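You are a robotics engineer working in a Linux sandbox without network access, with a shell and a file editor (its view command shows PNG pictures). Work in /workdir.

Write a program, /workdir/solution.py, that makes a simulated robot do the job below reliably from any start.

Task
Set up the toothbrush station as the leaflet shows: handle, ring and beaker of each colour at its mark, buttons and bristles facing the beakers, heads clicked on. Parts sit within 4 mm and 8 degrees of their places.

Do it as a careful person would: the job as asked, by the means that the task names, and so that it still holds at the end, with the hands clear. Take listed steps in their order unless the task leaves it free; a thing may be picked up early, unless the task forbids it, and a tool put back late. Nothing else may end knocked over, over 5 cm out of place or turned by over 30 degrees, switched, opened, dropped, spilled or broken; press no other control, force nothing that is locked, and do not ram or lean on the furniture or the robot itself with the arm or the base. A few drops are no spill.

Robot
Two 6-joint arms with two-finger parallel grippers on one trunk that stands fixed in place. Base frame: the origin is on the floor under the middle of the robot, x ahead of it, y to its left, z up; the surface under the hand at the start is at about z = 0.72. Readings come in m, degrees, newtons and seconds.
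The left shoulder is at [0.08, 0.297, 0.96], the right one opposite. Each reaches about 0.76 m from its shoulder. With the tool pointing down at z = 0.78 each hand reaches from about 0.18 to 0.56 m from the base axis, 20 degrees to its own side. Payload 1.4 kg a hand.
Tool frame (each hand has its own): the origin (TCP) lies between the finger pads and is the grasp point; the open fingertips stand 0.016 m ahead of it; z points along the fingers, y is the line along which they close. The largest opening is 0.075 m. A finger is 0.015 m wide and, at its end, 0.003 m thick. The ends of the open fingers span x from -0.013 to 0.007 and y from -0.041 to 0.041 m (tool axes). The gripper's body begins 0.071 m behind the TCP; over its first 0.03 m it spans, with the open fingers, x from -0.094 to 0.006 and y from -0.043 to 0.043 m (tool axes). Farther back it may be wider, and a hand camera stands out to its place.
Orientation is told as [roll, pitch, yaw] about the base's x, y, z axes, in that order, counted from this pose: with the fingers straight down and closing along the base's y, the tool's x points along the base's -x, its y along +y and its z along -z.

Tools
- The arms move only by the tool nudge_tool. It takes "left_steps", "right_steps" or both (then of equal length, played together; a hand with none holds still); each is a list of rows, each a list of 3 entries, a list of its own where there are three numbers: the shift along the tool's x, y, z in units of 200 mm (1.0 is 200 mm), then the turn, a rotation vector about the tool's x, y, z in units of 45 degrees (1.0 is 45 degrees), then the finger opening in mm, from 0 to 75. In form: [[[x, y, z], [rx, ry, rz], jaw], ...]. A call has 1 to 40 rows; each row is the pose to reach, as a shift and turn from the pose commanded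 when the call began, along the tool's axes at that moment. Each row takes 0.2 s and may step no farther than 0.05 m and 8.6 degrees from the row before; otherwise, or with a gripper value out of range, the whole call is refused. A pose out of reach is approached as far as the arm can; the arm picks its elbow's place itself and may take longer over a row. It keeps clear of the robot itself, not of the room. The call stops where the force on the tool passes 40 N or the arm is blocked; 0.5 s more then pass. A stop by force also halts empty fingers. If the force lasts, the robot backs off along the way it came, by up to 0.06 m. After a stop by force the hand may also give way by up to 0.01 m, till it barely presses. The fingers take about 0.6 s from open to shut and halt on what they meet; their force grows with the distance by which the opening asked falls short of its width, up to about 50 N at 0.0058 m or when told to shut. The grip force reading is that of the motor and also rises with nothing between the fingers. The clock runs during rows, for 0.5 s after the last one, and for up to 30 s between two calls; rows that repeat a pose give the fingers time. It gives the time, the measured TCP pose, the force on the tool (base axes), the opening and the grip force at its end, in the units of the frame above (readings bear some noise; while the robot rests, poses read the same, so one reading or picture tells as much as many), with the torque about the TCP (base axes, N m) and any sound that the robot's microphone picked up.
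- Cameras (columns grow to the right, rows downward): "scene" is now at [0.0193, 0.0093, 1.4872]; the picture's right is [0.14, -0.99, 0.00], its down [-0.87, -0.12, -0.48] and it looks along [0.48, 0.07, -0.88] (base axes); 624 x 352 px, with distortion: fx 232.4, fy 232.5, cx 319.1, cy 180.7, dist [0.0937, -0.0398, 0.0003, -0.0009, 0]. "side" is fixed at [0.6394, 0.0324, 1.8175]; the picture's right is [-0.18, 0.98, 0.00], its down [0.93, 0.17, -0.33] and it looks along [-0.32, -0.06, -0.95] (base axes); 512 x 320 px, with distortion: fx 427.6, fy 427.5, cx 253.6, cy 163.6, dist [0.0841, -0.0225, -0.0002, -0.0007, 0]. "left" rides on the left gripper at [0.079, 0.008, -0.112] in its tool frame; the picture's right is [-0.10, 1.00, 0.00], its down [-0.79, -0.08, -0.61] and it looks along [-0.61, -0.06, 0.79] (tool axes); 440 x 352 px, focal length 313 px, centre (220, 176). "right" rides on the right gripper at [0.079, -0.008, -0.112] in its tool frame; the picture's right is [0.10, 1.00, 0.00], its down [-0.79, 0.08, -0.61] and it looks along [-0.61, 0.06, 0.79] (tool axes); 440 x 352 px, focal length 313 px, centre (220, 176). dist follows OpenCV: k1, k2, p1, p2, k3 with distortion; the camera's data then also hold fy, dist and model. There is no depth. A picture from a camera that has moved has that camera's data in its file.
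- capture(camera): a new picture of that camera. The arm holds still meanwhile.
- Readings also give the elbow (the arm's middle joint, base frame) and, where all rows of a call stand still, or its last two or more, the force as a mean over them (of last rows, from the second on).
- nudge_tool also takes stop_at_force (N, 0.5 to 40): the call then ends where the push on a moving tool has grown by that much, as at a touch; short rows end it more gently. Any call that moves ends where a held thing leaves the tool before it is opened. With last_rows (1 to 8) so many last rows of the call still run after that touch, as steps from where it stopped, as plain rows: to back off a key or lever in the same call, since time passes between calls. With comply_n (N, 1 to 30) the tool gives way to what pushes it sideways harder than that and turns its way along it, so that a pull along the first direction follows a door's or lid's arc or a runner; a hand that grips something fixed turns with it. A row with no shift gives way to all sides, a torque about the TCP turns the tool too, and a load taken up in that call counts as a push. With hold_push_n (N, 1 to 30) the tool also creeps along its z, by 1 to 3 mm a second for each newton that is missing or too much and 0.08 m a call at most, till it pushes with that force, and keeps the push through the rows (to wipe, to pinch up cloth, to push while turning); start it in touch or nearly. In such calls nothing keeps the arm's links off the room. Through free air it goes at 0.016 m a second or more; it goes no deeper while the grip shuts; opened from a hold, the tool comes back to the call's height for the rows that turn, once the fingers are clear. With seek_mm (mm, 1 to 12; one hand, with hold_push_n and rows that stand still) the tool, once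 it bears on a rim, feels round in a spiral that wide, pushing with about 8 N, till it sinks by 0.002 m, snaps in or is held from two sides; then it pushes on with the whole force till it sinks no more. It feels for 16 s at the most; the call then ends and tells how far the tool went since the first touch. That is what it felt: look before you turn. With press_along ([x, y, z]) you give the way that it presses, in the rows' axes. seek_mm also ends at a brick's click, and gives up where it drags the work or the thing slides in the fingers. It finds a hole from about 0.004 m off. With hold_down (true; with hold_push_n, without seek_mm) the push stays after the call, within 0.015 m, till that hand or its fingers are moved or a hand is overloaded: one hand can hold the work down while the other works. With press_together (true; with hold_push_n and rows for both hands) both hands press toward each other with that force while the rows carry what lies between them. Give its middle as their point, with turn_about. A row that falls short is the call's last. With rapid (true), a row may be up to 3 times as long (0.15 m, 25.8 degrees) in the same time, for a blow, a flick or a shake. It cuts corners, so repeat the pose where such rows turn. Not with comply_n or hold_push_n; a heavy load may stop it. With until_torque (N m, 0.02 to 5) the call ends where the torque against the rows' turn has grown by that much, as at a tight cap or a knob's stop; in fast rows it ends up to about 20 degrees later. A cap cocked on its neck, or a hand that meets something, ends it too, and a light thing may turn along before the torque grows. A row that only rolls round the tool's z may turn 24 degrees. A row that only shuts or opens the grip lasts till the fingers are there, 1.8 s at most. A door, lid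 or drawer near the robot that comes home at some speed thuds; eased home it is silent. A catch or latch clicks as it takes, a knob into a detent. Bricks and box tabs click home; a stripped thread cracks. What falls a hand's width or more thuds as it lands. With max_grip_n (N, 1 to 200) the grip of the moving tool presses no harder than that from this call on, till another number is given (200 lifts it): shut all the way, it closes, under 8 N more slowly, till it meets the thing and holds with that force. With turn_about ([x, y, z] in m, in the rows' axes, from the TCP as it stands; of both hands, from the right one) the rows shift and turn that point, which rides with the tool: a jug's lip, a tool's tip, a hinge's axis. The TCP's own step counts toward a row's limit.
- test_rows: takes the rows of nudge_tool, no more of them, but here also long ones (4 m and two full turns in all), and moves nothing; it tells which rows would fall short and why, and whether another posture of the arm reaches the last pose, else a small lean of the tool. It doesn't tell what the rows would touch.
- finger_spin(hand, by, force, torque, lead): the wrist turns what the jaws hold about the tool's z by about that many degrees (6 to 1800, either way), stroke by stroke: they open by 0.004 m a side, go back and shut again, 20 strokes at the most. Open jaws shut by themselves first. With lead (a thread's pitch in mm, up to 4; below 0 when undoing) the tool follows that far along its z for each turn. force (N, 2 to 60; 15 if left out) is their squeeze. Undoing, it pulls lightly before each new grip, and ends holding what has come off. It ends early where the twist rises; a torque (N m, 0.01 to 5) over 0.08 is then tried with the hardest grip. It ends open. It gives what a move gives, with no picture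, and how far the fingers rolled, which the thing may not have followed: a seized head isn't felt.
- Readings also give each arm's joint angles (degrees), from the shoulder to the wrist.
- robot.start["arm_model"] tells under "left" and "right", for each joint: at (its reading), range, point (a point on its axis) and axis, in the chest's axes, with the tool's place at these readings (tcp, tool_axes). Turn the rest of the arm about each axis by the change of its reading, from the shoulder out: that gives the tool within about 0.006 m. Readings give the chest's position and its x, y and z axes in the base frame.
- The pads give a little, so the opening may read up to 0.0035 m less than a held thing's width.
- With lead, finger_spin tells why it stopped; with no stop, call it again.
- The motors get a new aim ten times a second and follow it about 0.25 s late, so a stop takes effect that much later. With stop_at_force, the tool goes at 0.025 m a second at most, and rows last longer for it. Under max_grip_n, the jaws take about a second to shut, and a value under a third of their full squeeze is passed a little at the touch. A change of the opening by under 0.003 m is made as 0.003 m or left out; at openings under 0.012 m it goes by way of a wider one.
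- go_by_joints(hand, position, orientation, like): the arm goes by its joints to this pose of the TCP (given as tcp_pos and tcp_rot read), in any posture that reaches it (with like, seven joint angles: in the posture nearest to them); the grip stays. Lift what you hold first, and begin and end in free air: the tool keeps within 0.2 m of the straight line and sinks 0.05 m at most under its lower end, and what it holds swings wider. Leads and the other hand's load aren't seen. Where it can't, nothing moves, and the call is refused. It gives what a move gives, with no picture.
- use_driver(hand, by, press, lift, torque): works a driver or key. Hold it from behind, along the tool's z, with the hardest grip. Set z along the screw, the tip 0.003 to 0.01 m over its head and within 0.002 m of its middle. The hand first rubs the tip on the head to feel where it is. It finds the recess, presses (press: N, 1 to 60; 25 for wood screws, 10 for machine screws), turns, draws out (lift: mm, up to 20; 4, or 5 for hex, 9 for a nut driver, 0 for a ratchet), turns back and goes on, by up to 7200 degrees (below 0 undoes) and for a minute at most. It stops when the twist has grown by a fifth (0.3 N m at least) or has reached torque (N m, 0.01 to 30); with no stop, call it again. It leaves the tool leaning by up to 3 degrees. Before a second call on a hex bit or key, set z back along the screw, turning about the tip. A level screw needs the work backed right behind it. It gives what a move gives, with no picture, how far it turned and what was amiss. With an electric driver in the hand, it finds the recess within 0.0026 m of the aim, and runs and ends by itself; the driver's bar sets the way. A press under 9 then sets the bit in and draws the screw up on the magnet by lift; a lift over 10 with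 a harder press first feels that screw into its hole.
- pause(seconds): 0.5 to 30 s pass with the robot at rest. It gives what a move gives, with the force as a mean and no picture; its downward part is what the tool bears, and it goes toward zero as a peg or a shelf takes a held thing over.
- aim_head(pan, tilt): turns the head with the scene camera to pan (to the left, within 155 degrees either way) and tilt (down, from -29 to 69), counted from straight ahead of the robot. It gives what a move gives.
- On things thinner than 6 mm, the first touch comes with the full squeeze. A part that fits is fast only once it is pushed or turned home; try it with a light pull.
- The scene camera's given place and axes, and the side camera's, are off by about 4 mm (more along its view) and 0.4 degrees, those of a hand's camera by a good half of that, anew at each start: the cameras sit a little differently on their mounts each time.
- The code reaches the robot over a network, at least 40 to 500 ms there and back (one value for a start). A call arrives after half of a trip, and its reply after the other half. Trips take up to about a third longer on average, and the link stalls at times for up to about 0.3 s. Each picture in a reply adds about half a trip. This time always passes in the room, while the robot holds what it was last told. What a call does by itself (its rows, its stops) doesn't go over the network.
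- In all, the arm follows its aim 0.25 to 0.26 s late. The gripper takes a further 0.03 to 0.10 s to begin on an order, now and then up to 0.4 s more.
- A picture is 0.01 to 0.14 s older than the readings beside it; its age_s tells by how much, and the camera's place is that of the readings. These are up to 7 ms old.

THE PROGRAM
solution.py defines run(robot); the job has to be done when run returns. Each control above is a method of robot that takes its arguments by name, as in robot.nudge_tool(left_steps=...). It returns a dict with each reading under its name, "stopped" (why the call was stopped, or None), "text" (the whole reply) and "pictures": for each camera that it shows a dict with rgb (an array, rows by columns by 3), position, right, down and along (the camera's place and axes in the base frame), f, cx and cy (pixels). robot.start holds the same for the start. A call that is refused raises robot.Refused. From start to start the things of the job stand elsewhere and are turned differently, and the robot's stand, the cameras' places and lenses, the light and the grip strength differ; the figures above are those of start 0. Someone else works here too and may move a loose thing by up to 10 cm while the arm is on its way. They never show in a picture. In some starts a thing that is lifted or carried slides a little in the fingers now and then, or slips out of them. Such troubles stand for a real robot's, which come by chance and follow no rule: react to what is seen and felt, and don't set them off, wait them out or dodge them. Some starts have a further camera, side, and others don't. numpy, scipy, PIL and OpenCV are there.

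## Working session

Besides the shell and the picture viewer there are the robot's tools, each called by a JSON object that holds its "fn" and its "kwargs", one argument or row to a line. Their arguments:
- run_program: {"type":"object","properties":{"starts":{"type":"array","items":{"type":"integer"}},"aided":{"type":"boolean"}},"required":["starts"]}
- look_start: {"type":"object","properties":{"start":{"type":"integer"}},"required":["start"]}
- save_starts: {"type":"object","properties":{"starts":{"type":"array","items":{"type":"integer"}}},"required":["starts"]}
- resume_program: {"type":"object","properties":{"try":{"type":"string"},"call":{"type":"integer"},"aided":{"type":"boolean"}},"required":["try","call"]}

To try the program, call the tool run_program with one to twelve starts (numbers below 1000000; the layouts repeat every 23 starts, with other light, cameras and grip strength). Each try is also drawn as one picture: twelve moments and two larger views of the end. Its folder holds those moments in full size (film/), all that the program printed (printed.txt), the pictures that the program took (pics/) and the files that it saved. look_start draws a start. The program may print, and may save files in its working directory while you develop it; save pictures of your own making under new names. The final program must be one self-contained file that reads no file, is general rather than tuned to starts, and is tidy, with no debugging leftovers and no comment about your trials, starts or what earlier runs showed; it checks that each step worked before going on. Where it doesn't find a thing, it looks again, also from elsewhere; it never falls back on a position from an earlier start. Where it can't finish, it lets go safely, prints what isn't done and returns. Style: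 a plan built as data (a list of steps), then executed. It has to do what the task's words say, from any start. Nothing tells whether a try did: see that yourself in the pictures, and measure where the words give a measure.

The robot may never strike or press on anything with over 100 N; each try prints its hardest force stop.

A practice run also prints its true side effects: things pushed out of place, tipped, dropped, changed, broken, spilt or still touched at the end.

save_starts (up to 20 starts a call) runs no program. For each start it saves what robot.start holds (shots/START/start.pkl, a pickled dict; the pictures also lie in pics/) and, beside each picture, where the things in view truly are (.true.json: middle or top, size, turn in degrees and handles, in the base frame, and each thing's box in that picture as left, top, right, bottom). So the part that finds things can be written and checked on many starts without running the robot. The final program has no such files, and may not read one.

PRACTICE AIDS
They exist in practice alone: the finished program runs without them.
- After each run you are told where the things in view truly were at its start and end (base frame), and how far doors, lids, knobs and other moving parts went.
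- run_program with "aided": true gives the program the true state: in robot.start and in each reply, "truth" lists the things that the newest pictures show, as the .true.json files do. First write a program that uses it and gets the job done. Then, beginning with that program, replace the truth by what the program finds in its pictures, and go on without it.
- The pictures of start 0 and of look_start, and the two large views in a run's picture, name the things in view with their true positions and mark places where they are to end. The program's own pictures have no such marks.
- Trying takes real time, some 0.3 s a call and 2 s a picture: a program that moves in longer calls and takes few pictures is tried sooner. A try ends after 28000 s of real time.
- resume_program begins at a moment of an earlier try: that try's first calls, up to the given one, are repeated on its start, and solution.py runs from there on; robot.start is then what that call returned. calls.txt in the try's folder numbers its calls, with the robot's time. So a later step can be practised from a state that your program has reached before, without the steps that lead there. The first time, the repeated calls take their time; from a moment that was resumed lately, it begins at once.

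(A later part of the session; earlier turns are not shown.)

```bash
cd /workdir && cat src/d_vision.py src/c_belief.py; cat patch.py dev.py
```

```text
# ---------------------------------------------------------------------------- vision

# hue and its tolerance, the range of saturation, and the range of brightness as a share of white
COLOURS = {
    'blue': (210, 14, .42, 1.1, .12, 2), 'pink': (340, 22, .19, 1.1, .14, 2),
    'green': (137, 28, .21, 1.1, .12, 2), 'yellow': (49, 7, .45, 1.1, .16, 2),
    'mint': (173, 13, .40, 1.1, .14, 2), 'orange': (26, 7, .62, 1.1, .2, 2),
    'sand': (264, 28, .16, 1.1, .14, 2), 'cork': (32, 9, .28, .68, .22, 2),
    'wood': (35, 10, .27, .66, .25, 2), 'white': (0, 999, -.1, .17, .36, 2),
    'dark': (0, 999, -.1, .45, -.1, .45), 'hole': (0, 999, -.1, .3, -.1, 2),
    'tray': (204, 22, .14, .5, .1, 2),
}
NEUTRAL = ('white', 'dark', 'hole', 'cork')
WHITE = np.array([205., 202., 195.])
LOOK_GAP = 1.6


def likeness(rgb, colour, shade=1., gloss=1.):
    """From 0 to 1, how much white-balanced pixels look like a colour.

    A shade below 1 lets darker pixels pass, and a gloss below 1 paler ones.
    """
    hue, tolerance, pale, vivid, dim, bright = COLOURS[colour]
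    tolerance, pale = tolerance / gloss ** .5, pale * gloss if pale > 0 else pale
    hsv = cv2.cvtColor(np.float32(rgb).reshape(-1, 1, 3), cv2.COLOR_RGB2HSV).reshape(rgb.shape)
    tolerance = tolerance * (1 + 1.5 * ramp(hsv[..., 2], .25, .05))
    return (ramp(abs(wrap(hsv[..., 0] - hue)), 1.3 * tolerance, .7 * tolerance)
            * ramp(hsv[..., 1], pale - .05, pale + .05) * ramp(hsv[..., 1], vivid + .05, vivid - .05)
            * ramp(hsv[..., 2] / shade, dim - .05, dim + .05) * ramp(hsv[..., 2], bright + .05, bright - .05))


def pick_pixels(image, pixels, border=cv2.BORDER_CONSTANT):
    flat = np.float32(pixels).reshape(-1, 2)
    padded = np.zeros((-(-len(flat) // 1024) * 1024 + 1024, 2), np.float32)
    padded[:len(flat)] = flat
    values = cv2.remap(image, padded.reshape(-1, 1024, 2), None, cv2.INTER_LINEAR, borderMode=border)
    return values.reshape((-1,) + image.shape[2:])[:len(flat)].reshape(
        pixels.shape[:-1] + image.shape[2:])


def picture_pose(picture):
    axes = np.array([picture['right'], picture['down'], picture['along']]).T
    return frame(np.array(picture['position']) * 1000, Rotation.from_matrix(axes).as_matrix())


def first_hits(eye, rays, poses):
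    """The first piece that each ray meets, its body and its distance; poses maps the bodies."""
    depth = np.full(len(rays), np.inf)
    pieces, owners = np.full(len(rays), None), np.full(len(rays), None)
    for body, pose in poses.items():
        local_eye, local_rays = (eye - pose[:3, 3]) @ pose[:3, :3], rays @ pose[:3, :3]
        for solid in body.shape.solids:
            toward = solid.centre - local_eye
            tangent = toward @ toward - solid.radius ** 2
            near = np.nonzero(local_rays @ toward > (np.sqrt(tangent) if tangent > 0 else -np.inf))[0]
            if len(near) and not solid.window:
                entry = solid.entry(local_eye, local_rays[near])
                nearer = entry < depth[near]
                hit = near[nearer]
                depth[hit], pieces[hit], owners[hit] = entry[nearer], solid, body
    return pieces, owners, depth


class View:
    """One picture, with the camera body that took it and the bodies that may show in it."""

    def __init__(self, picture, camera, white, bodies):
        rgb = picture['rgb']
        self.focal, self.middle = picture['f'], np.array([picture['cx'], picture['cy']]) - .5
        if 'dist' in picture:
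            lens = np.array([[self.focal, 0, self.middle[0]], [0, self.focal, self.middle[1]],
                             [0, 0, 1]])
            rgb = cv2.undistort(rgb, lens, np.array(picture['dist']))
        self.rgb = cv2.GaussianBlur(np.float32(rgb / white), (0, 0), .6)
        self.size = np.array(rgb.shape[1::-1])
        self.camera, self.bodies, self.maps = camera, bodies, {}
        self.open = np.ones(rgb.shape[:2], np.float32)
        for body in bodies:
            if isinstance(body, Fixture) and camera.parent and body.parent is camera.parent:
                for solid in body.shape.solids:
                    self.paint(self.open, body.pose, solid, 0)

    def frozen(self):
        """This view for use after its camera has moved on."""
        view = copy.copy(self)
        view.camera, view.maps = Fixture(None, None, self.camera.pose), {}
        return view

    def project(self, pose, points):
        seen = carry(inverse(self.camera.pose) @ pose, points)
        return seen[..., :2] / np.maximum(seen[..., 2:], 1) * self.focal + self.middle

    def rays(self, pixels):
        rays = np.c_[(pixels - self.middle) / self.focal, np.ones(len(pixels))]
        return unit(rays) @ self.camera.pose[:3, :3].T

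    def within(self, pixels, margin=4):
        return ((pixels > margin) & (pixels < self.size - 1 - margin)).all(-1)

    def cast(self, pixels, body, pose):
        """What each pixel shows, with one body taken to be at the given pose."""
        poses = {**{other: other.pose for other in self.bodies}, body: pose}
        return first_hits(self.camera.pose[:3, 3], self.rays(pixels), poses)

    def contour(self, body, pose, spacing):
        """Points on the pieces' silhouettes, the outward normals there, and their pieces."""
        eye = (inverse(pose) @ self.camera.pose)[:3, 3]
        found = []
        for solid in body.shape.solids:
            facing = dot(solid.edge_normals, (eye - solid.edges[:, 0])[:, None]) > 0
            edges = solid.edges[facing[:, 0] != facing[:, 1]]
            if solid.colour is None or not len(edges):
                continue
            ends = self.project(pose, edges.reshape(-1, 3)).reshape(-1, 2, 2)
            lengths = np.minimum(np.linalg.norm(ends[:, 1] - ends[:, 0], axis=1), 600) / spacing
            counts = np.diff(np.round(np.r_[0, np.cumsum(lengths)])).astype(int)
            points, owner = spread_along(edges, counts)
            normals = unit(np.cross(edges[:, 1] - edges[:, 0], edges[:, 0] - eye))[owner]
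            normals *= np.sign(dot(normals, points - solid.inner))[:, None]
            found.append((points, normals, np.full(len(points), solid)))
        return [np.concatenate(column) for column in zip(*found)]

    def in_shade(self, points, solids):
        """Which points of white pieces lie deep between the own fingers, where they look black."""
        if not self.camera.parent:
            return np.zeros(len(points), bool)
        _, across, along = carry(inverse(self.camera.parent.pose), points).T
        return (abs(across) < 30) & (along < -2) & np.array([solid.colour == 'white' for solid in solids])

    def outline(self, body, pose, spacing=3.):
        """The part of the contour that should show in this picture."""
        points, normals, solids = self.contour(body, pose, spacing)
        relative = inverse(self.camera.pose) @ pose
        seen, pixels = carry(relative, points), self.project(pose, points)
        outward = unit((normals @ relative[:3, :3].T)[:, :2])
        keep = np.nonzero(self.within(pixels) & (seen[:, 2] > 30) & (points[:, 2] > body.sunk)
                          & ~self.in_shade(carry(pose, points), solids))[0]
        probes = np.r_[pixels[keep] - LOOK_GAP * outward[keep], pixels[keep] + LOOK_GAP * outward[keep]]
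        pieces, owners, depth = (np.split(a, 2) for a in self.cast(probes, body, pose))
        distance = np.linalg.norm(seen[keep], axis=1)
        shows = np.zeros(len(keep), bool)
        for k, solid in enumerate(solids[keep]):
            inside, outside, own = pieces[0][k], pieces[1][k], owners[1][k] is body
            if solid.window:
                shows[k] = inside is solid.window and outside is solid.window
            elif inside is solid and owners[0][k] is body:
                merges = outside and (outside.colour in (solid.colour, None) if own else
                                      outside.colour == solid.colour not in NEUTRAL)
                shows[k] = not merges and (own or depth[1][k] > distance[k] - 6)
        keep = keep[shows]
        return points[keep], normals[keep], solids[keep], pixels[keep], outward[keep]

    def find_edges(self, solids, pixels, outward, reach, dusk=.15):
        """Per outline point: the best colour step, how sure it is, and if the background blends in.

        Pixels darker than dusk may be of any colour.
        """
        steps = np.arange(-reach - 2.5, reach + 2.6, .5)
        line = pixels[:, None] + steps[:, None] * outward[:, None]
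        aside = outward[:, None, ::-1] * [1, -1]
        profile = sum(pick_pixels(self.rgb, line + k * aside, cv2.BORDER_REPLICATE)
                      for k in (-1, 0, 1)) / 3
        colours = np.array([solid.colour for solid in solids])
        alike, sheen = np.zeros((2,) + profile.shape[:2])
        for colour in set(colours):
            alike[colours == colour] = likeness(profile[colours == colour], colour, .4)
            sheen[colours == colour] = .5 * likeness(profile[colours == colour], colour, .4, .3)
        gloom = ramp(profile.max(-1) / np.reshape(dusk, (-1, 1)), 1, .55) * (colours != 'hole')[:, None]
        alike = np.maximum(alike, .7 * gloom)
        inner, outer = profile[:, :-8], profile[:, 8:]
        change = profile[:, 5:-3] - profile[:, 3:-5]
        tinted = ~np.isin(colours, NEUTRAL)[:, None]
        shading = unit(inner) * dot(change, unit(inner))[..., None]
        strength = np.linalg.norm(change - .75 * tinted[..., None] * shading, axis=-1)
        fitting = np.maximum(alike, sheen)[:, :-8] * (1 - np.where(tinted, .9, .6) * alike[:, 8:])
        holes = colours == 'hole'
        fitting[holes] = (alike[:, 8:] * (change.sum(-1) > 0) * (outer.min(-1) > .4))[holes]
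        crests = (strength[:, 1:-1] >= strength[:, :-2]) & (strength[:, 1:-1] > strength[:, 2:])
        merit = (fitting * strength / (strength + .03))[:, 1:-1] * crests * (strength[:, 1:-1] > .012)
        places = steps[5:-5]
        rows, best = np.arange(len(pixels)), (merit * np.exp(-(places / reach) ** 2)).argmax(1)
        before, at, after = (strength[rows, best + k] for k in range(3))
        offset = places[best] + .25 * np.clip((before - after) / (before - 2 * at + after - 1e-9), -1, 1)
        sure = ramp(merit[rows, best], .03, .35)
        blends = ((alike.min(1) > .5) & ~tinted[:, 0] & ~holes | (gloom[:, :4].mean(1) > .2)) & (sure < .3)
        return pixels + offset[:, None] * outward, sure, blends

    def track(self, body, guess, doubt, spacing=3.):
        """Fits the body's outline to the picture, from a small motion guess off its pose.

        Gives the fitted motion, the measurement in information form, the number of outline
        points that should show, and the share of them that lie on an edge.
        """
        home, state = body.pose, np.r_[guess, 0, 0, 0, 0]
        eye = (inverse(home) @ self.camera.pose)[:3, 3]
        size_error = .5 / np.linalg.norm(body.shape.high - body.shape.low)
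        prior = np.zeros((10, 10))
        prior[:6, :6] = np.linalg.inv(doubt)
        prior[6:, 6:] = np.diag(np.array([.25, .1, .1, size_error]) ** -2)
        for reach in (5., 3.5, 2.5, 2.):
            points, normals, solids, pixels, outward = self.outline(body, home @ motion(state[:6]), spacing)
            if len(points) < 8:
                return Fit(state[:6], None, None, len(points), 0.)
            shaded = ramp(np.linalg.norm(points - eye, axis=1), 175, 150) * np.isin(
                [solid.colour for solid in solids], NEUTRAL)
            edges, sure, blends = self.find_edges(solids, pixels, outward, reach, .15 + .4 * shaded)
            for _ in range(3):
                pose = home @ motion(state[:6])
                relative = inverse(self.camera.pose) @ pose
                gain = self.focal / carry(relative, points)[:, 2] / np.linalg.norm(
                    (normals @ relative[:3, :3].T)[:, :2], axis=1)
                slopes = np.c_[gain[:, None] * np.c_[np.cross(points, normals), normals],
                               np.ones(len(points)), outward, gain * dot(points, normals)]
                misses = dot(edges - self.project(pose, points), outward) - slopes[:, 6:] @ state[6:]
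                weights = sure / (1 + (misses / (reach / 4)) ** 2) ** 2 / (
                    .6 ** 2 * max(3 / spacing, len(points) / 150))
                information = slopes.T @ (slopes * weights[:, None])
                pull = slopes.T @ (weights * misses) + information @ state
                state = np.linalg.solve(information + prior, pull)
        count = len(points) - .8 * blends.sum()
        share = np.sum((sure > .3) & (abs(misses) < 1)) / count
        folded = information[:6, 6:] @ np.linalg.inv(information[6:, 6:] + prior[6:, 6:])
        return Fit(state[:6], information[:6, :6] - folded @ information[6:, :6],
                   pull[:6] - folded @ pull[6:], int(count), share)

    def evidence(self, colour, body):
        """A map from -1 to 1 for a colour, zero where the own hand or a known look-alike shows."""
        if (colour, body) not in self.maps:
            evidence = np.float32(2 * likeness(self.rgb, colour) - 1) * self.open
            for other in self.bodies:
                for solid in other.shape.solids if other is not body else ():
                    if solid.colour == colour:
                        self.paint(evidence, other.pose, solid, 0)
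            self.maps[colour, body] = cv2.GaussianBlur(evidence, (0, 0), .8)
        return self.maps[colour, body]

    def paint(self, image, pose, solid, value):
        if (carry(inverse(self.camera.pose) @ pose, solid.points)[:, 2] > 15).all():
            corners = np.int32(np.clip(self.project(pose, solid.points), -4000, 4000).round())
            cv2.fillConvexPoly(image, cv2.convexHull(corners), value)

    def scores(self, body, pose, candidates, occluded=True):
        """How well the colours just inside and outside the outline agree at poses near pose."""
        bodies, self.bodies = self.bodies, self.bodies if occluded else []
        points, normals, solids, _, _ = self.outline(body, pose, 2.)
        self.bodies = bodies
        useful = np.nonzero([solid.colour != 'hole' for solid in solids])[0]
        useful = useful[::max(1, len(useful) // 60)]
        total = np.zeros(len(candidates))
        colours = np.array([solid.colour for solid in solids[useful]])
        for colour in set(colours):
            these = useful[colours == colour]
            distance = np.linalg.norm(carry(pose, points[these]) - self.camera.pose[:3, 3], axis=1)
            gap = normals[these] * np.clip(2.2 * distance / self.focal, 1.5, 4)[:, None]
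            inside, outside = (pick_pixels(self.evidence(colour, body),
                                           self.project(candidates, points[these] + sign * gap))
                               for sign in (-1, 1))
            total += np.minimum(inside, (inside - outside) / 2).sum(1)
        return total / max(len(useful), 10)

    def search(self, body, doubt, rounds=3):
< truncated lines 262-388 >
...- (other.sensitivity() if other else 0)
        return adjoint(inverse(self.pose)) @ twists

    def doubt(self, other):
        sensitivity = self.against(other)
        return sensitivity @ self.belief.covariance @ sensitivity.T

    def loosen(self, doubt):
        """Allows for an unknown motion with this covariance."""
        self.belief.covariance[self.slot, self.slot] += doubt

    def attach(self, parent):
        """Lets the body move with another parent from now on."""
        change = np.eye(len(self.belief.error))
        change[self.slot] = self.against(parent)
        self.belief.covariance = change @ self.belief.covariance @ change.T
        self.local = inverse(parent.pose) @ self.pose if parent else self.pose
        self.parent = parent

    def restart(self, parent, local, doubt):
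        """Forgets what was known about the body."""
        self.parent, self.local = parent, local
        self.belief.covariance[self.slot], self.belief.covariance[:, self.slot] = 0, 0
        self.loosen(doubt)

    def assume(self, other, pose, deviations):
        """Takes in that the body is at pose; axes with an infinite deviation stay free."""
        information = np.diag(1 / np.square(deviations))
        self.belief.fuse(self.against(other), information, information @ between(self.pose, pose))


class Tool:
    """Where a hand truly is: its reading, bent by joint offsets, sag and the stand's error."""

    OFFSETS, SAG, STAND, PLAY = slice(0, 6), slice(6, 12), slice(12, 18), slice(18, 24)
    PLAY_SIZE = np.array([.15 * DEG] * 3 + [.7] * 3)
    PLAY_LENGTH = 90.

    def __init__(self, belief, side, reading):
        self.belief, self.side, self.reading, self.parent = belief, side, reading, None
        self.errors = np.zeros(24)
        self.slot = belief.claim(self, np.r_[np.array([1.2, 1.2, 1.2, 2.5, 2.5, 2.5]) * DEG,
                                             np.array([0, .1, .2, 1.2, 1.5, .5]) * DEG,
                                             [1.2 * DEG] * 3, [6.] * 3, self.PLAY_SIZE])
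        self.stand = frame(SHOULDER * [1, side, 1])
        self.pose = self.true_pose(reading)

    def true_pose(self, reading):
        _, points, axes = solve_arm(self.side, reading)
        torques = gravity_torques(reading, points, axes)
        bends = self.errors[self.OFFSETS] + self.errors[self.SAG] * torques
        joints = frame(points, rotation(axes * bends[..., None])) @ frame(-points)
        pose = reading @ motion(self.errors[self.PLAY])
        for joint in reversed(range(6)):
            pose = joints[..., joint, :, :] @ pose
        return self.stand @ motion(self.errors[self.STAND]) @ inverse(self.stand) @ pose

    def reading_for(self, pose):
        """The reading at which the hand truly is at pose."""
        reading = pose
        for _ in range(4):
            reading = reading @ inverse(self.true_pose(reading)) @ pose
        return reading

    def correct(self, change):
        self.errors = self.errors + change
        self.pose = self.true_pose(self.reading)

    def sensitivity(self):
        _, points, axes = solve_arm(self.side, self.reading)
        joints = np.c_[axes, np.cross(points, axes)].T
        twists = np.zeros((6, len(self.belief.error)))
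        twists[:, self.slot] = np.c_[joints, joints * gravity_torques(self.reading, points, axes),
                                     adjoint(self.stand), adjoint(self.pose)]
        return twists

    def read(self, reading):
        """Follows a new reading; the part of the error that no model explains fades on the way."""
        way = between(self.reading, reading)
        way = np.linalg.norm(way[3:]) + 200 * np.linalg.norm(way[:3])
        self.reading = reading
        self.fade(np.exp(-way / self.PLAY_LENGTH))

    def fade(self, kept, size=1.):
        play = slice(self.slot.start + self.PLAY.start, self.slot.stop)
        covariance = self.belief.covariance
        covariance[play] *= kept
        covariance[:, play] *= kept
        covariance[play, play] += np.diag((1 - kept ** 2) * (size * self.PLAY_SIZE) ** 2)
        self.errors[self.PLAY] *= kept
        self.pose = self.true_pose(self.reading)


class Fixture(Body):
    """A body that sits at an exactly known pose on its parent."""

    def __init__(self, belief, parent, local, shape=None, name=''):
        self.belief, self.parent, self.local, self.shape, self.name = (belief, parent, local,
                                                                       shape, name)

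    def sensitivity(self):
        return self.parent.sensitivity() if self.parent else np.zeros((6, len(self.belief.error)))




# ======================= development logging
import pickle, copy, time, traceback
np.set_printoptions(precision=1, suppress=True, linewidth=200)
LOG = dict(views=[], calls=[]); TRUTH = {}; T0 = time.time(); NOTE = ['']
def say(*a): print(*a, flush=True)
class Spy:
    def __init__(s, r): s.r, s.start, s.Refused, s.n = r, r.start, r.Refused, 0
    def __getattr__(s, k):
        def f(**a):
            rep = getattr(s.r, k)(**a); s.n += 1
            for t in rep.get('truth', ()) if isinstance(rep.get('truth', ()), (list, tuple)) else rep['truth']['things']: TRUTH[t['name']] = t
            if k == 'capture': LOG['pic'] = rep['pictures'][a['camera']]
            else:
                LOG['calls'].append((s.n, k, {x: v for x, v in a.items() if 'steps' not in x}, {x: v for x, v in rep.items() if x not in ('pictures', 'truth')}, [arm.command.copy() for arm in CELL[0].arms]))
                if rep.get('stopped'): say(f'   #{s.n} STOPPED', rep['stopped'])
                for w in ('thud', 'click', 'crack', 'sound', 'heard'):
                    if w in rep['text'].lower(): say(f'   #{s.n} SOUND', [l for l in rep['text'].split('\n') if w in l.lower()]); break
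            return rep
        return f
CELL = []
def truth_of(part):
    for n, t in TRUTH.items():
        if part.kind in n and (part.colour in n): return frame([t['centre'][0]*1e3, t['centre'][1]*1e3, t['foot_top_z'][0]*1e3]) @ turn(t['yaw']), t
    return None, None
def snapshot(view):
    return dict(n=CELL[0].robot.n, note=NOTE[0], pic=LOG.get('pic'), cam=view.camera.pose.copy(), white=[a.white for a in CELL[0].arms if a.camera is view.camera],
                bodies=[(b.name, b.pose.copy(), getattr(b, 'kind', ''), getattr(b, 'colour', ''), [a.side for a in CELL[0].arms if b is a.palm] + [s for a in CELL[0].arms for f, s in zip(a.fingers, (1, -1)) if f is b], b.parent is view.camera.parent) for b in CELL[0].bodies()])
_init, _look, _observe, _fit, _detect, _overview = Cell.__init__, Cell.look, Cell.observe, Cell.fit, Cell.detect, Cell.overview
def init(self, robot): CELL.append(self); _init(self, Spy(robot))
LINE = []
def fit(self, view, body, extra):
    f = _fit(self, view, body, extra); LOG['fit'] = f; return f
def observe(self, view, body, moved=None):
    before = body.pose.copy(); fits = []
    def fit2(v, b, e): f = _fit(self, v, b, e); fits.append(f); return f
    self.fit = fit2; r = _observe(self, view, body, moved); del self.fit
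    if r is not None:
        s = f"{body.name}{'' if r else ' MISS'} " + '/'.join(f'n{f.count} {f.share:.2f} x{f.surprise:.0f}' for f in fits) + f' d{np.linalg.norm(fits[-1].small[3:]):.1f}'
        LINE.append(s)
    return r
def look(self, arm, *parts):
    flush(); r = _look(self, arm, *parts); LOG['views'].append(snapshot(self.view))
    say(f' #{self.robot.n} v{len(LOG["views"])-1} {arm.name[0].upper()}:', '; '.join(LINE)); LINE.clear(); return r
def flush():
    if LINE: say('    +', '; '.join(LINE)); LINE.clear()
def detect(self, view, part, *a):
    r = _detect(self, view, part, *a); LINE.clear()
    if r:
        t = truth_of(part)[0]; say('    found', part.name, part.pose[:3, 3], round(heading(part.pose)), '' if t is None else f'err {part.pose[:3, 3]-t[:3, 3]}')
        LOG['views'][-1] = snapshot(view)
    return r
def overview(self, *a, **k):
    v = _overview(self, *a, **k); LOG['views'].append(snapshot(v)); t = truth_of(self.base)[0]
    say('overview', self.base.known, self.base.pose[:3, 3], round(heading(self.base.pose)), '' if t is None else f'err {self.base.pose[:3, 3]-t[:3, 3]}'); return v
Cell.__init__, Cell.look, Cell.observe, Cell.detect, Cell.overview = init, look, observe, detect, overview
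_run = run
def run(robot):
    try: _run(robot)
    except Exception: flush(); say(traceback.format_exc()[-1500:])
    finally:
        flush(); LOG.pop('pic', 0); LOG.pop('fit', 0)
        if CELL: LOG['room'] = CELL[0].room
        pickle.dump(LOG, open('log.pkl', 'wb')); say(f'real {time.time()-T0:.0f}s cpu {time.process_time():.0f}s')
QUIET = [False]
_say = say
def say(*a):
    open('say.txt', 'a').write(' '.join(map(str, a)) + '\n')
    if str(a[0]).startswith(('Traceback', 'real')): _say(*a)
_say2 = say
def say(*a):
    if a[0] == '==': NOTE[0] = a[1]
    _say2(*a)
import pickle,glob,sys,json,time,copy
exec(''.join(open(f).read() for f in sorted(glob.glob('/workdir/src/[a-z]_*.py'))))
from view import grid as tiles
from scipy.spatial import cKDTree
np.set_printoptions(precision=2,suppress=True,linewidth=190)
class Loose:
    sunk=-np.inf
    def __init__(s,pose,shape=None,name='',parent=None): s.pose,s.shape,s.name,s.parent=pose,shape,name,parent
_sh={}
def shape_for(name,kind,colour,side):
    k=(name,tuple(side))
    if k not in _sh:
        _sh[k]={'base':base_shape,'handle':lambda:handle_shape(colour),'ring':lambda:ring_shape(colour),'beaker':lambda:beaker_shape(colour),'dispenser':lambda:dispenser_shape(colour),'timer':lambda:timer_shape(0),'head':lambda:head_shape(0),
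          'tray':lambda:tray_shape(int(colour=='right')),'finger':lambda:finger_shape(side[0]),'palm':lambda:palm_shape(side[0])}[kind or name]()
    return _sh[k]
def load(run): return pickle.load(open(glob.glob(f'/workdir/runs/{run}*/log.pkl')[0],'rb'))
def restore(s):
    cam=Loose(s['cam'].copy(),parent='tool'); B=[]
    for n,p,k,c,side,own in s['bodies']:
        if n in('finger','palm') and own: b=Fixture(None,None,p.copy(),shape_for(n,k,c,side),n); b.parent=Loose(p.copy() if n=='palm' else np.eye(4)); cam.parent=cam.parent if cam.parent!='tool' else b.parent; b.parent=cam.parent
        else: b=Loose(p.copy(),shape_for(n,k,c,side),n)
        b.kind,b.colour=k,c; B.append(b)
    v=View(s['pic'],cam,s['white'][0] if s['white'] else WHITE,B); v.flip=bool(s['white']); return v
def overlay(view,bodies=None,s=2,box=None,label='',wire=False):
    im=cv2.resize(np.uint8(np.clip(view.rgb*215,0,255))[...,::-1],None,fx=s,fy=s,interpolation=cv2.INTER_CUBIC)
    for b in view.bodies if bodies is None else bodies:
        if all(x.colour is None for x in b.shape.solids):
            if wire:
                for x in b.shape.solids:
                    if (carry(inverse(view.camera.pose)@b.pose,x.points)[:,2]>15).all(): cv2.polylines(im,[cv2.convexHull(np.int32((view.project(b.pose,x.points)+.5)*s))],True,(255,255,0),1)
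            continue
        P,N,S,px,o=view.outline(b,b.pose)
        if not len(P): continue
        e,sure,_=view.find_edges(S,px,o,2.5)
        for p,q,w in zip(px,e,sure):
            c=np.int32((p+.5)*s); im[c[1]-(s>2):c[1]+1+(s>1),c[0]-(s>2):c[0]+1+(s>1)]=(0,0,255) if w<.3 or np.linalg.norm(p-q)>1 else (0,255,0)
    if box is not None: im=im[max(0,box[1])*s:box[3]*s,max(0,box[0])*s:box[2]*s]
    if view.flip: im=im[::-1,::-1]
    im=np.ascontiguousarray(im); cv2.putText(im,label,(3,14),0,.5,(0,255,255),1); return im
def around(view,b,w=50,h=None):
    c=np.int32(view.project(b.pose,b.shape.centre[None])[0]); h=h or w; return c[0]-w,c[1]-h,c[0]+w,c[1]+h
def fitdims(items,build,D,free,iters=7,loose=sigmas(1,2,1.5,1.5),sig=1.5,dil=.15,keep=False):
    D=dict(D); homes=[b.pose.copy() for v,b in items]
    for it in range(iters):
        A=np.eye(len(free))/sig**2; g=np.zeros(len(free)); cache={}; shares=[]; rms=[]
        for (v,b),home in zip(items,homes):
            if b.colour not in cache: cache[b.colour]=[build(b.colour,D)]+[build(b.colour,{**D,k:D[k]+.05}) for k in free]
            shapes=cache[b.colour]; b.shape=shapes[0]; g0=np.zeros(6)
            if keep: g0=between(home,b.pose); b.pose=home
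            f=v.track(b,g0,np.diag(loose**2)); shares.append(f.share)
            if f.count<15: continue
            b.pose=b.pose@motion(f.small)
            P,N,S,px,o=v.outline(b,b.pose,2.); e,sure,_=v.find_edges(S,px,o,3.5 if it<3 else 2.); r=dot(e-px,o)
            idx=np.array([shapes[0].solids.index(s) for s in S]); res=[]
            for sh in shapes:
                Pc,Nc,Sc=v.contour(Loose(b.pose,sh),b.pose,.5); ic=np.array([sh.solids.index(s) for s in Sc]); pc=v.project(b.pose,Pc)
                oc=unit((Nc@(inverse(v.camera.pose)@b.pose)[:3,:3].T)[:,:2])
                _,j=cKDTree(np.c_[pc,ic*1e3,oc*3]).query(np.c_[px,idx*1e3,o*3]); res.append(dot(pc[j]-px,oc[j]))
            JD=np.clip((np.array(res[1:])-res[0]).T/.05,-6,6)
            rel=inverse(v.camera.pose)@b.pose; gain=v.focal/carry(rel,P)[:,2]/np.linalg.norm((N@rel[:3,:3].T)[:,:2],axis=1)
            J=np.c_[gain[:,None]*np.c_[np.cross(P,N),N],np.ones(len(P))]; w=sure/(1+(r/(1.5 if it<3 else .6))**2)/.5**2
            H=np.linalg.inv(J.T@(J*w[:,None])+np.diag(1/np.r_[loose,dil]**2)); B=J.T@(JD*w[:,None])
            A+=JD.T@(JD*w[:,None])-B.T@H@B; g+=JD.T@(w*r)-B.T@H@(J.T@(w*r))
            if (sure>.3).any(): rms.append(np.median(abs(r[sure>.3])))
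        d=np.linalg.solve(A,g)
        for k,x in zip(free,d): D[k]+=x
    sd=np.sqrt(np.diag(np.linalg.inv(A)))
    print(' '.join(f'{k}={D[k]:.2f}±{s:.2f}' for k,s in zip(free,sd)),'| share',np.round(np.mean(shares),2),'med',np.round(np.mean(rms),2),len(items))
    return D
def gather(runs,kind,far=260,least=30,share=.45,racks=False,wide=sigmas(1,8,4,2),when=lambda s:True):
    items=[]
    for run in runs:
        for s in load(run)['views'][1:]:
            if not when(s) or not s['white']: continue
            v=restore(s)
            for b in list(v.bodies):
                if b.kind!=kind or np.linalg.norm(b.pose[:3,3]-v.camera.pose[:3,3])>far: continue
                if not v.within(v.project(b.pose,b.shape.centre[None]),20).all(): continue
                D=np.diag(wide**2); f=v.track(b,v.search(b,D),D)
                if f.count>=least and f.share>share:
                    b.pose=b.pose@motion(f.small); items.append((v,b))
                    if racks: b.sunk=22
    return items
def sheet(items,n=6,s=2,w=65,h=115,cols=6):
    cv2.imwrite('v/a.png',tiles([overlay(v,[b],s=s,box=around(v,b,w,h)) for v,b in items[::max(1,len(items)//n)][:n]],cols))
if __name__=='__main__':
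    # run columns scale views...
    L=load(sys.argv[1]); ims=[]
    for a in sys.argv[4:]:
        k,*r=a.split(':'); v=restore(L['views'][int(k)]); bx=None
        if r: bx=around(v,[b for b in v.bodies if r[0] in b.name][0],*map(int,r[1:]))
        ims.append(overlay(v,s=int(sys.argv[3]),box=bx,label='v'+k,wire=True))
    cv2.imwrite('v/a.png',tiles(ims,int(sys.argv[2])))
```

```bash
cd /workdir && sed -n 260,329p src/d_vision.py; sed -n 1,62p src/c_belief.py; cat two.py sec.sh exp39.py
```

```text
    def search(self, body, doubt, rounds=3):
        """The small motion, drawn from the doubt, at which the body's colours agree best."""
        random = np.random.default_rng(0)
        root, home = np.linalg.cholesky(doubt), body.pose
        draws = random.normal(size=(2500, 6)) * 1.4
        for size in .35 * .45 ** np.arange(rounds):
            merit = self.scores(body, home, home @ motion(draws @ root.T))
            merit -= .004 * dot(draws, draws)
            best = draws[np.argsort(-merit)[:12]]
            draws = np.r_[best, np.repeat(best, 50, 0) + random.normal(size=(600, 6)) * size]
        return root @ best[0]

    def promise(self, body, poses):
        """A quick test of many poses: the colour shows within the pieces, and not around them."""
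        keys = [solid for solid in body.shape.solids if solid.colour not in (*NEUTRAL, None)]
        keys = keys or [solid for solid in body.shape.solids if solid.colour == 'white'][:1]
        keys = [solid for solid in keys if solid.radius > .8 * max(key.radius for key in keys)]
        merit = np.zeros(len(poses))
        for solid in keys:
            radius, _, height = (solid.high - solid.low) / 2
            centres = carry(poses, solid.centre[None])
            away = unit((centres - self.camera.pose[:3, 3]) * [1, 1, 0])
            axes = np.concatenate([np.cross(away, UP), away, UP + 0 * away], 1)
            within, beyond = min(.62 * radius, 6.5), 1.25 * radius + 3
            levels = np.linspace(max(-.6 * height, body.sunk + 3 - solid.centre[2]), .7 * height, 3)
            probes = (grid((-within, within), (-.55 * within,), levels),
                      grid((-beyond, beyond), (0,), levels),
                      np.array([(0, beyond, height + 2), (0, -beyond, -height - 2)]))
            inside, beside, ends = (
                pick_pixels(self.evidence(solid.colour, body),
                            self.project(np.eye(4), centres + offsets @ axes)) for offsets in probes)
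            inside, beside = inside.mean(1), beside.mean(1)
            merit += np.minimum(inside, (inside - beside) / 2) - .4 * np.maximum(ends, 0).sum(1)
        return merit / len(keys)

    def whiten(self, pixels, share):
        """Makes the lightest share of these pixels white; gives the factor, which is 1 if there are few."""
        colours = pick_pixels(self.rgb, pixels[self.within(pixels)])
        if len(colours) < 15:
            return 1.
        white = np.median(colours[colours[:, 2] >= np.quantile(colours[:, 2], 1 - share)], 0)
        self.rgb, self.maps = self.rgb / white, {}
        return white

    def balance(self, base, pose):
        """Makes the bare top of the base white; gives the factor."""
        points = grid(np.linspace(-140, 140, 29), (-57, 4, 10, 56), (PLATE_TOP,))
        points[points[:, 1] > BLOCK_FRONT, 2] = BLOCK_TOP
        pixels = self.project(pose, points)
        bare = [owner is base and piece.colour == 'white'
                for piece, owner, _ in zip(*self.cast(pixels, base, pose))]
        return self.whiten(pixels[bare], .5)


def peaks(poses, merit, most):
    """The best few poses that lie apart from each other, with their merits."""
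    merit, found = merit.copy(), []
    while len(found) < most and merit.max(initial=0) > .12:
        found.append((poses[merit.argmax()], merit.max()))
        merit[np.linalg.norm(poses[:, :3] - found[-1][0][:3], axis=1) @ [40, 40, 40, 1] < 25] = -1
    return found


class Fit:
    def __init__(self, small, information, pull, count, share):
        self.small, self.information, self.pull = small, information, pull
        self.count, self.share = count, share


# ---------------------------------------------------------------------------- estimation

def spread(deviations, axes=np.eye(4)):
    """The covariance of a small motion whose deviations are given in other axes."""
    root = adjoint(axes) * deviations
    return root @ root.T


class Belief:
    """An error-state Kalman filter over the arms' errors and the poses of all bodies."""

    def __init__(self, size=400):
        self.error, self.covariance = np.zeros(size), np.zeros((size, size))
        self.used, self.members = 0, []

    def claim(self, member, deviations):
        slot = slice(self.used, self.used + len(deviations))
        self.used = slot.stop
        self.covariance[slot, slot] = np.diag(np.square(deviations))
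        self.members.append(member)
        return slot

    def fuse(self, sensitivity, information, pull):
        """Takes in a measurement of sensitivity @ error, given in information form."""
        cross = self.covariance @ sensitivity.T
        gain = cross @ np.linalg.inv(np.eye(len(pull)) + information @ sensitivity @ cross)
        self.covariance -= gain @ information @ cross.T
        self.covariance = (self.covariance + self.covariance.T) / 2
        change = gain @ pull
        for member in self.members:
            member.correct(change[member.slot])


class Body:
    """A rigid body whose pose is estimated relative to a parent (None is the room)."""

    known, sunk = True, -np.inf

    def __init__(self, belief, parent, local, deviations, shape=None, name=''):
        self.belief, self.parent, self.local, self.shape, self.name = (belief, parent, local,
                                                                       shape, name)
        self.slot = belief.claim(self, deviations)

    @property
    def pose(self):
        return self.parent.pose @ self.local if self.parent else self.local

    def correct(self, change):
        self.local = self.local @ motion(change)

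    def sensitivity(self):
        """How the filter's errors move this body, as twists in the room's axes."""
        twists = self.parent.sensitivity() if self.parent else np.zeros((6, len(self.belief.error)))
        twists[:, self.slot] += adjoint(self.pose)
        return twists

    def against(self, other):
        """How the filter's errors move this body relative to another, in its own axes."""
        twists = self.sensitivity() - (other.sensitivity() if other else 0)
        return adjoint(inverse(self.pose)) @ twists

    def doubt(self, other):
# two.py cols scale run:k[:name:w:h] ...
from dev import *
ims=[]; C={}
for a in sys.argv[3:]:
    run,k,*r=a.split(':'); L=C.setdefault(run,None) or load(run); C[run]=L; v=restore(L['views'][int(k)]); bx=None
    if r: bx=around(v,[b for b in v.bodies if r[0] in b.name][0],*map(int,r[1:]))
    ims.append(overlay(v,s=int(sys.argv[2]),box=bx,label=run[4:]+' v'+k,wire=True))
cv2.imwrite('v/a.png',tiles(ims,int(sys.argv[1])))
# sec.sh RUN "title regex" [width] : sections of say.txt
awk -v p="$2" '/^==/{on=($0~p)} on' /workdir/runs/$1/say.txt | sed 's/  */ /g' | cut -c1-${3:-170}


_lead = lead_base
_state = dict(done=False)
def lead_base(arm, base, grip, route):
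    if not _state['done']:
        _state['done'] = True
        orig = arm.follow
        def follow(commands, jaw=None, **o):
            arm.follow = orig
            h = len(commands)//2
            orig(commands[:h])
            held, arm.held = arm.held, None
            orig([arm.command]*6, 70)
            orig([arm.command]*4, 0)
            say('   induced', arm.width, arm.pose[:3, 3])
            arm.held = held
            return orig(commands[h:])
        arm.follow = follow
    _lead(arm, base, grip, route)
def run(robot):
    cell = Cell(robot)
    carry_out(cell, make_plan(cell)[:3])
```

```bash
cd /workdir && sh sec.sh 042_start428 "blue handle" 200 | head -50; echo ------; sh sec.sh 042_start415 "blue beaker" 170 | head -50
```

```text
== set in the blue handle 0 60s
 vantage [16 340 55 0] [-8 340 55 0] [0 340 45 0]
 #34 v13 L: base n215 0.75 x0 d0.6; left tray n145 0.93 x0 d0.3
 grasp 72 34 90.0 0.0
 #36 v14 L: blue handle n149 0.90 x1 d2.1
 #39 v15 L: blue handle n143 0.95 x6 d1.8
 miss [-0.3 0.3 -0.4] width 23.5 23.6
 lifted lag 8.0
 #43 v16 L: blue handle n175 0.85 x0 d0.6
 vantage [80 280 12 0] [72 310 20 0] [96 280 20 0]
 #45 v17 R: base n657 1.00 x2 d1.7; blue handle n21 1.00 x1 d0.8
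 #47 v18 L: base n329 0.96 x1 d1.5; blue handle MISS n175 0.53 x3/n173 0.51 x1 d3.6
 #48 v19 R: base n655 0.96 x0 d0.1; blue handle n65 0.82 x3 d1.4
 #51 v20 L: base n315 0.81 x0 d0.2; blue handle MISS n169 0.30 x9/n144 0.71 x18 d31.8
 #53 v21 R: base n632 0.96 x0 d0.1; blue handle MISS n60 0.07 x0/n99 0.30 x41 d51.5
 above [ 4.7 0.9 28.2] rot [ 4. -4.7 0.1]
 peck [0. 0.] -> [ 3.4 1.4 24.1] [0.3 0.5 3.5]
 above [ 2.2 2.8 28. ] rot [ 4. -4. 0.1]
 peck [0.7 1.1] -> [ 1.6 3.1 24.1] [0.3 0.2 3.5]
 above [ 1.2 2.6 29.2] rot [ 4.1 -4.1 0.1]
 peck [-0.7 1.1] -> [-1.1 1.1 23.2] [ 0.2 -0.5 2.7]
 above [ 2.2 0.7 29.1] rot [ 4.1 -4. -0.1]
 peck [ 0.7 -1.1] -> [-0.8 -2.2 22.8] [-0.9 0.7 1.6]
 above [ 1.4 0.8 28.6] rot [ 4. -4.1 0.1]
 peck [-0.7 -1.1] -> [-2.6 -2.7 22.6] [ 0.7 -1.1 3. ]
 above [ 2.7 1.2 27.8] rot [ 3.9 -4. -0.1]
 peck [1.3 0. ] -> [-0.5 -1.6 22.7] [-0.1 0.5 1.3]
 above [ 0.8 1.6 28.9] rot [ 3.9 -4. 0.1]
 peck [-1.3 0. ] -> [-2.2 -1.4 22.4] [-0.5 0.4 1.3]
 #86 v22 R: base n633 0.96 x1 d0.5; blue handle MISS n61 0.05 x0/n84 0.18 x25 d40.0
 above [ 1.7 3.6 28.1] rot [ 3.9 -4. -0. ]
 peck [0. 2.3] -> [-2.1 0.5 21.9] [ 1. -0.1 1.8]
 above [ 1.6 -0.6 28.7] rot [ 4. -4.1 -0.1]
 peck [ 0. -2.3] -> [-1.6 -4.1 22.1] [-1.9 0.5 2.4]
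 above [ 2.7 4.1 27.8] rot [ 3.9 -3.9 -0. ]
 peck [1.3 2.3] -> [-2. -1. 21.7] [-0.9 1. 1.2]
 above [ 0.5 4. 28.8] rot [ 4.1 -4. 0. ]
 peck [-1.3 2.3] -> [-2.9 0.7 21.7] [-1.1 -0.9 1.3]
 above [ 2.9 -1.3 28.7] rot [ 4. -4. 0.]
 peck [ 1.3 -2.3] -> [-0.8 -4.8 21.4] [-1.9 0.7 0.8]
 above [ 3.3 2.6 28.3] rot [ 3.9 -3.9 -0. ]
 peck [2. 1.1] -> [-1. -2.4 21.3] [-2.6 1. 0.8]
 above [ 0.3 -1. 28.8] rot [ 3.8 -4.1 0.1]
 peck [-1.3 -2.3] -> [-2.7 -4.7 21.4] [-1. -0.1 1.2]
 #111 v23 R: base n633 0.96 x0 d0.1; blue handle MISS n61 0.05 x1/n90 0.22 x28 d42.4
 above [-0.4 2.5 28.4] rot [ 4.1 -4. -0.1]
 peck [-2. 1.1] -> [-3.5 -1.8 21.6] [-1.5 0.2 1. ]
 above [ 3.3 0.6 28.1] rot [ 3.9 -3.9 -0. ]
 peck [ 2. -1.1] -> [-1.5 -6. 20.8] [-1.5 0.5 2.6]
 push 2 [0.1 9.8 8.4] [1.7 0. 0.1] [ 1.6 -0.2 3.6]
------
== set in the blue beaker 0 1438s
 vantage [-24 340 55 0] [16 340 55 0] [-8 340 65 0]
 #631 v191 R: base n191 0.79 x0 d0.8; right tray n196 0.98 x1 d0.5
 grasp 58 40 126.97205631869626 -10.0
 #633 v192 R: blue beaker n148 0.89 x6 d2.0
 #636 v193 R: blue beaker n184 0.74 x1 d0.5
 miss [-0.7 0. 0.6] width 52.1 52.3
 lifted lag 3.5
 #639 v194 R: blue beaker MISS n186 0.34 x7/n141 0.88 x33 d23.0
 vantage [-64 310 28 0] [-64 280 12 0] [-56 350 36 0]
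 #641 v195 L: base n326 0.77 x1 d0.9; blue handle n34 0.97 x0 d0.2; pink handle n34 0.97 x0 d0.2; green handle n44 0.89 x0 d0.2; yellow handle MISS n26 0.58 x0/n26 0.62 x
 #644 v196 R: base n216 0.76 x2 d1.2; blue handle n13 0.85 x0 d0.1; pink handle n112 0.98 x0 d0.1; blue beaker MISS n141 0.41 x17/n166 0.37 x15 d8.2
 #645 v197 L: base MISS n222 0.51 x0/n221 0.50 x0 d0.2; blue handle n36 0.97 x0 d0.2; pink handle n34 0.97 x0 d0.1; green handle n26 0.73 x0 d0.1; blue beaker MISS n72 0.
 #648 v198 R: base n158 0.63 x2/n159 0.64 x1 d1.2; blue handle MISS n36 0.39 x0/n36 0.42 x0 d0.4; pink handle n71 0.99 x0 d0.1; blue beaker MISS n139 0.37 x10/n154 0.36 x
 #650 v199 L: base MISS n287 0.56 x0/n286 0.56 x0 d0.3; blue handle n36 0.89 x0 d0.1; blue beaker MISS n71 0.41 x5/n71 0.44 x2 d5.2
 above [-14.1 9.1 24.6] rot [ 1.9 3.2 -10.1]
 peck [0. 0.] -> [-15.1 10.7 16.8] [-1.6 0.6 17.3]
 #655 STOPPED stopped in row 9 (right hand): the arm was blocked; the commanded pose is now the measured one
 above [-8.6 8.1 19.9] rot [ 1.2 2.2 -10. ]
 peck [1.5 2.6] -> [-8.1 10.5 18.4] [-2.6 -1.5 13.9]
 above [-5.6 6.6 13. ] rot [ 0.8 1.4 -9.7]
 peck [-1.5 2.6] -> [-6. 7.7 11.3] [-2.9 -1.3 17.5]
 #670 STOPPED stopped in row 2 (right hand): the arm was blocked; the commanded pose is now the measured one
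 above [-3.5 -0.5 15.6] rot [ 0.4 0.9 -10.1]
 peck [ 1.5 -2.6] -> [-5.9 3.1 14.3] [ 0.2 -0.6 6.6]
 above [-6. 0.8 14.5] rot [ 0.6 1. -10. ]
 peck [-1.5 -2.6] -> [-7.3 1.7 13.4] [-1.3 -2.4 10.6]
 above [-1.7 1.4 13.1] rot [ 0.2 1. -9.9]
 peck [3. 0.] -> [-2.3 2.6 12.1] [-2.2 -2.6 12.3]
 above [-3.8 2. 12.7] rot [ 0.6 0. -10.1]
 peck [-3. 0.] -> [-5.9 4.9 12. ] [-3.4 -3.9 17.1]
 #693 v200 L: base n256 0.61 x0/n255 0.61 x0 d0.5; blue handle n36 0.67 x0/n36 0.67 x0 d0.1; blue beaker n69 0.64 x3/n72 0.74 x3 d7.8
 above [-3.3 4.6 11.4] rot [ 0.1 0.6 -10. ]
 peck [0. 5.3] -> [-4.3 10.2 9.3] [-4.7 -2.2 17.5]
 above [-2.3 0.2 8.6] rot [ 0.5 0.6 -11.3]
 peck [ 0. -5.3] -> [-2.2 0.2 8.6] [ 0.7 2.4 10.7]
! set in the blue beaker the blue beaker does not go in #705
== set in the blue beaker 1 1637s
 vantage [-56 400 28 0] [-64 310 28 0] [-64 350 20 0]
 #707 v201 L: base n194 0.66 x0/n194 0.66 x0 d0.7; blue handle n49 0.82 x0 d0.1; blue beaker n51 0.18 x1/n40 0.90 x7 d14.2
! set in the blue beaker the right hand fell short of its goal #709
== set in the blue beaker 2 1644s
 vantage [-64 400 28 0] [-72 310 12 0] [-56 350 28 18]
 #711 v202 L: base n158 0.61 x2/n158 0.62 x1 d2.0; blue handle n50 0.98 x0 d0.4; pink handle n24 1.00 x0 d0.1; blue beaker MISS n41 0.22 x0/n52 0.69 x2 d8.3
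! set in the blue beaker the right hand fell short of its goal #713
== set in the blue beaker 3 1652s
 vantage [-64 350 28 18] [-72 310 20 0] [-56 350 36 0]
 #715 v203 L: base MISS n194 0.49 x1/n194 0.48 x1 d1.3; blue handle n59 0.92 x1 d1.2; pink handle n30 0.97 x0 d0.1; blue beaker n48 0.10 x0/n45 0.84 x3 d9.7
! set in the blue beaker the right hand fell short of its goal #717
== set in the blue beaker 4 1661s
```

```bash
cd /workdir && rm -f v/a.png && python3 two.py 4 1 042_start428:16 042_start428:18 042_start428:19 042_start428:20 042_start415:193 042_start415:194 042_start415:196 042_start415:197
```

```text
(no output)
```

View /workdir/v/a.png

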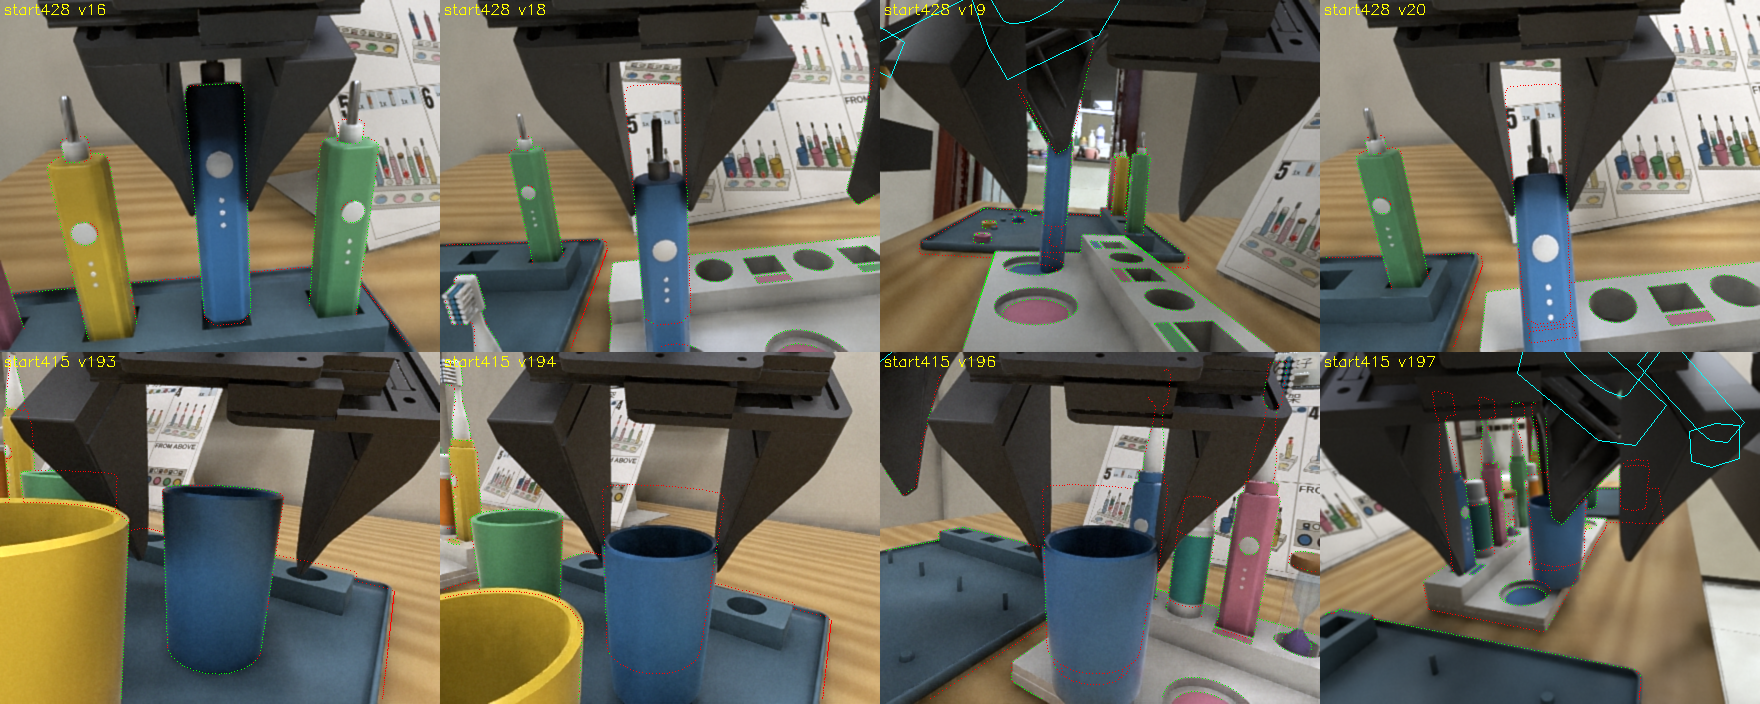

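```bash
cd /workdir && for d in runs/0[2-4]*; do [ -f $d/say.txt ] || continue; n=$(grep -c '^== set in' $d/say.txt); s=$(grep 'slipped' $d/say.txt | sed 's/.* the \([a-z]* *[a-z]*\) slipped.*/\1/' | tr '\n' ','); [ -n "$s" ] && echo "$(basename $d) steps=$n $s"; done; echo; echo full runs: $(for d in runs/0[2-4]*; do [ -f $d/say.txt ] && grep -l 'set in the yellow beaker' $d/say.txt; done | wc -l); ls runs/042_start428; ls runs | sed 's/_.*//' | uniq -c | tail -22 | tr '\n' ' '
```

```text
021_start3 steps=67 blue ring,
023_start42 steps=62 green ring,
024_start38 steps=0     raise Trouble(f'the {part.name} slipped out of the fingers'),sand timer,
025_start42 steps=0     raise Trouble(f'the {part.name} slipped out of the fingers'),green ring,
026_start42 steps=0     raise Trouble(f'the {part.name} slipped out of the fingers'),green ring,
028_start134 steps=51 green ring,green ring,green ring,green ring,
032_start19 steps=0 green ring,
032_start203 steps=0 green ring,
032_start226 steps=0 green ring,
032_start249 steps=0 green ring,
033_start19 steps=0 green ring,
033_start203 steps=0 green ring,
033_start226 steps=0 green ring,
039_start302 steps=0 base,
039_start308 steps=0 base,
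039_start317 steps=0 base,
041_start340 steps=14 blue ring,
042_start404 steps=20 mint dispenser,

full runs: 64
calls.txt
film
film.png
log.pkl
pics
printed.txt
say.txt
solution.py
      2 018       2 019       3 020       4 021       1 022      12 023       2 024       2 025       2 026      12 027      12 028       8 032       4 033       4 034       4 035       3 036      12 037       6 038       3 039       3 040       4 041      12 042 
```

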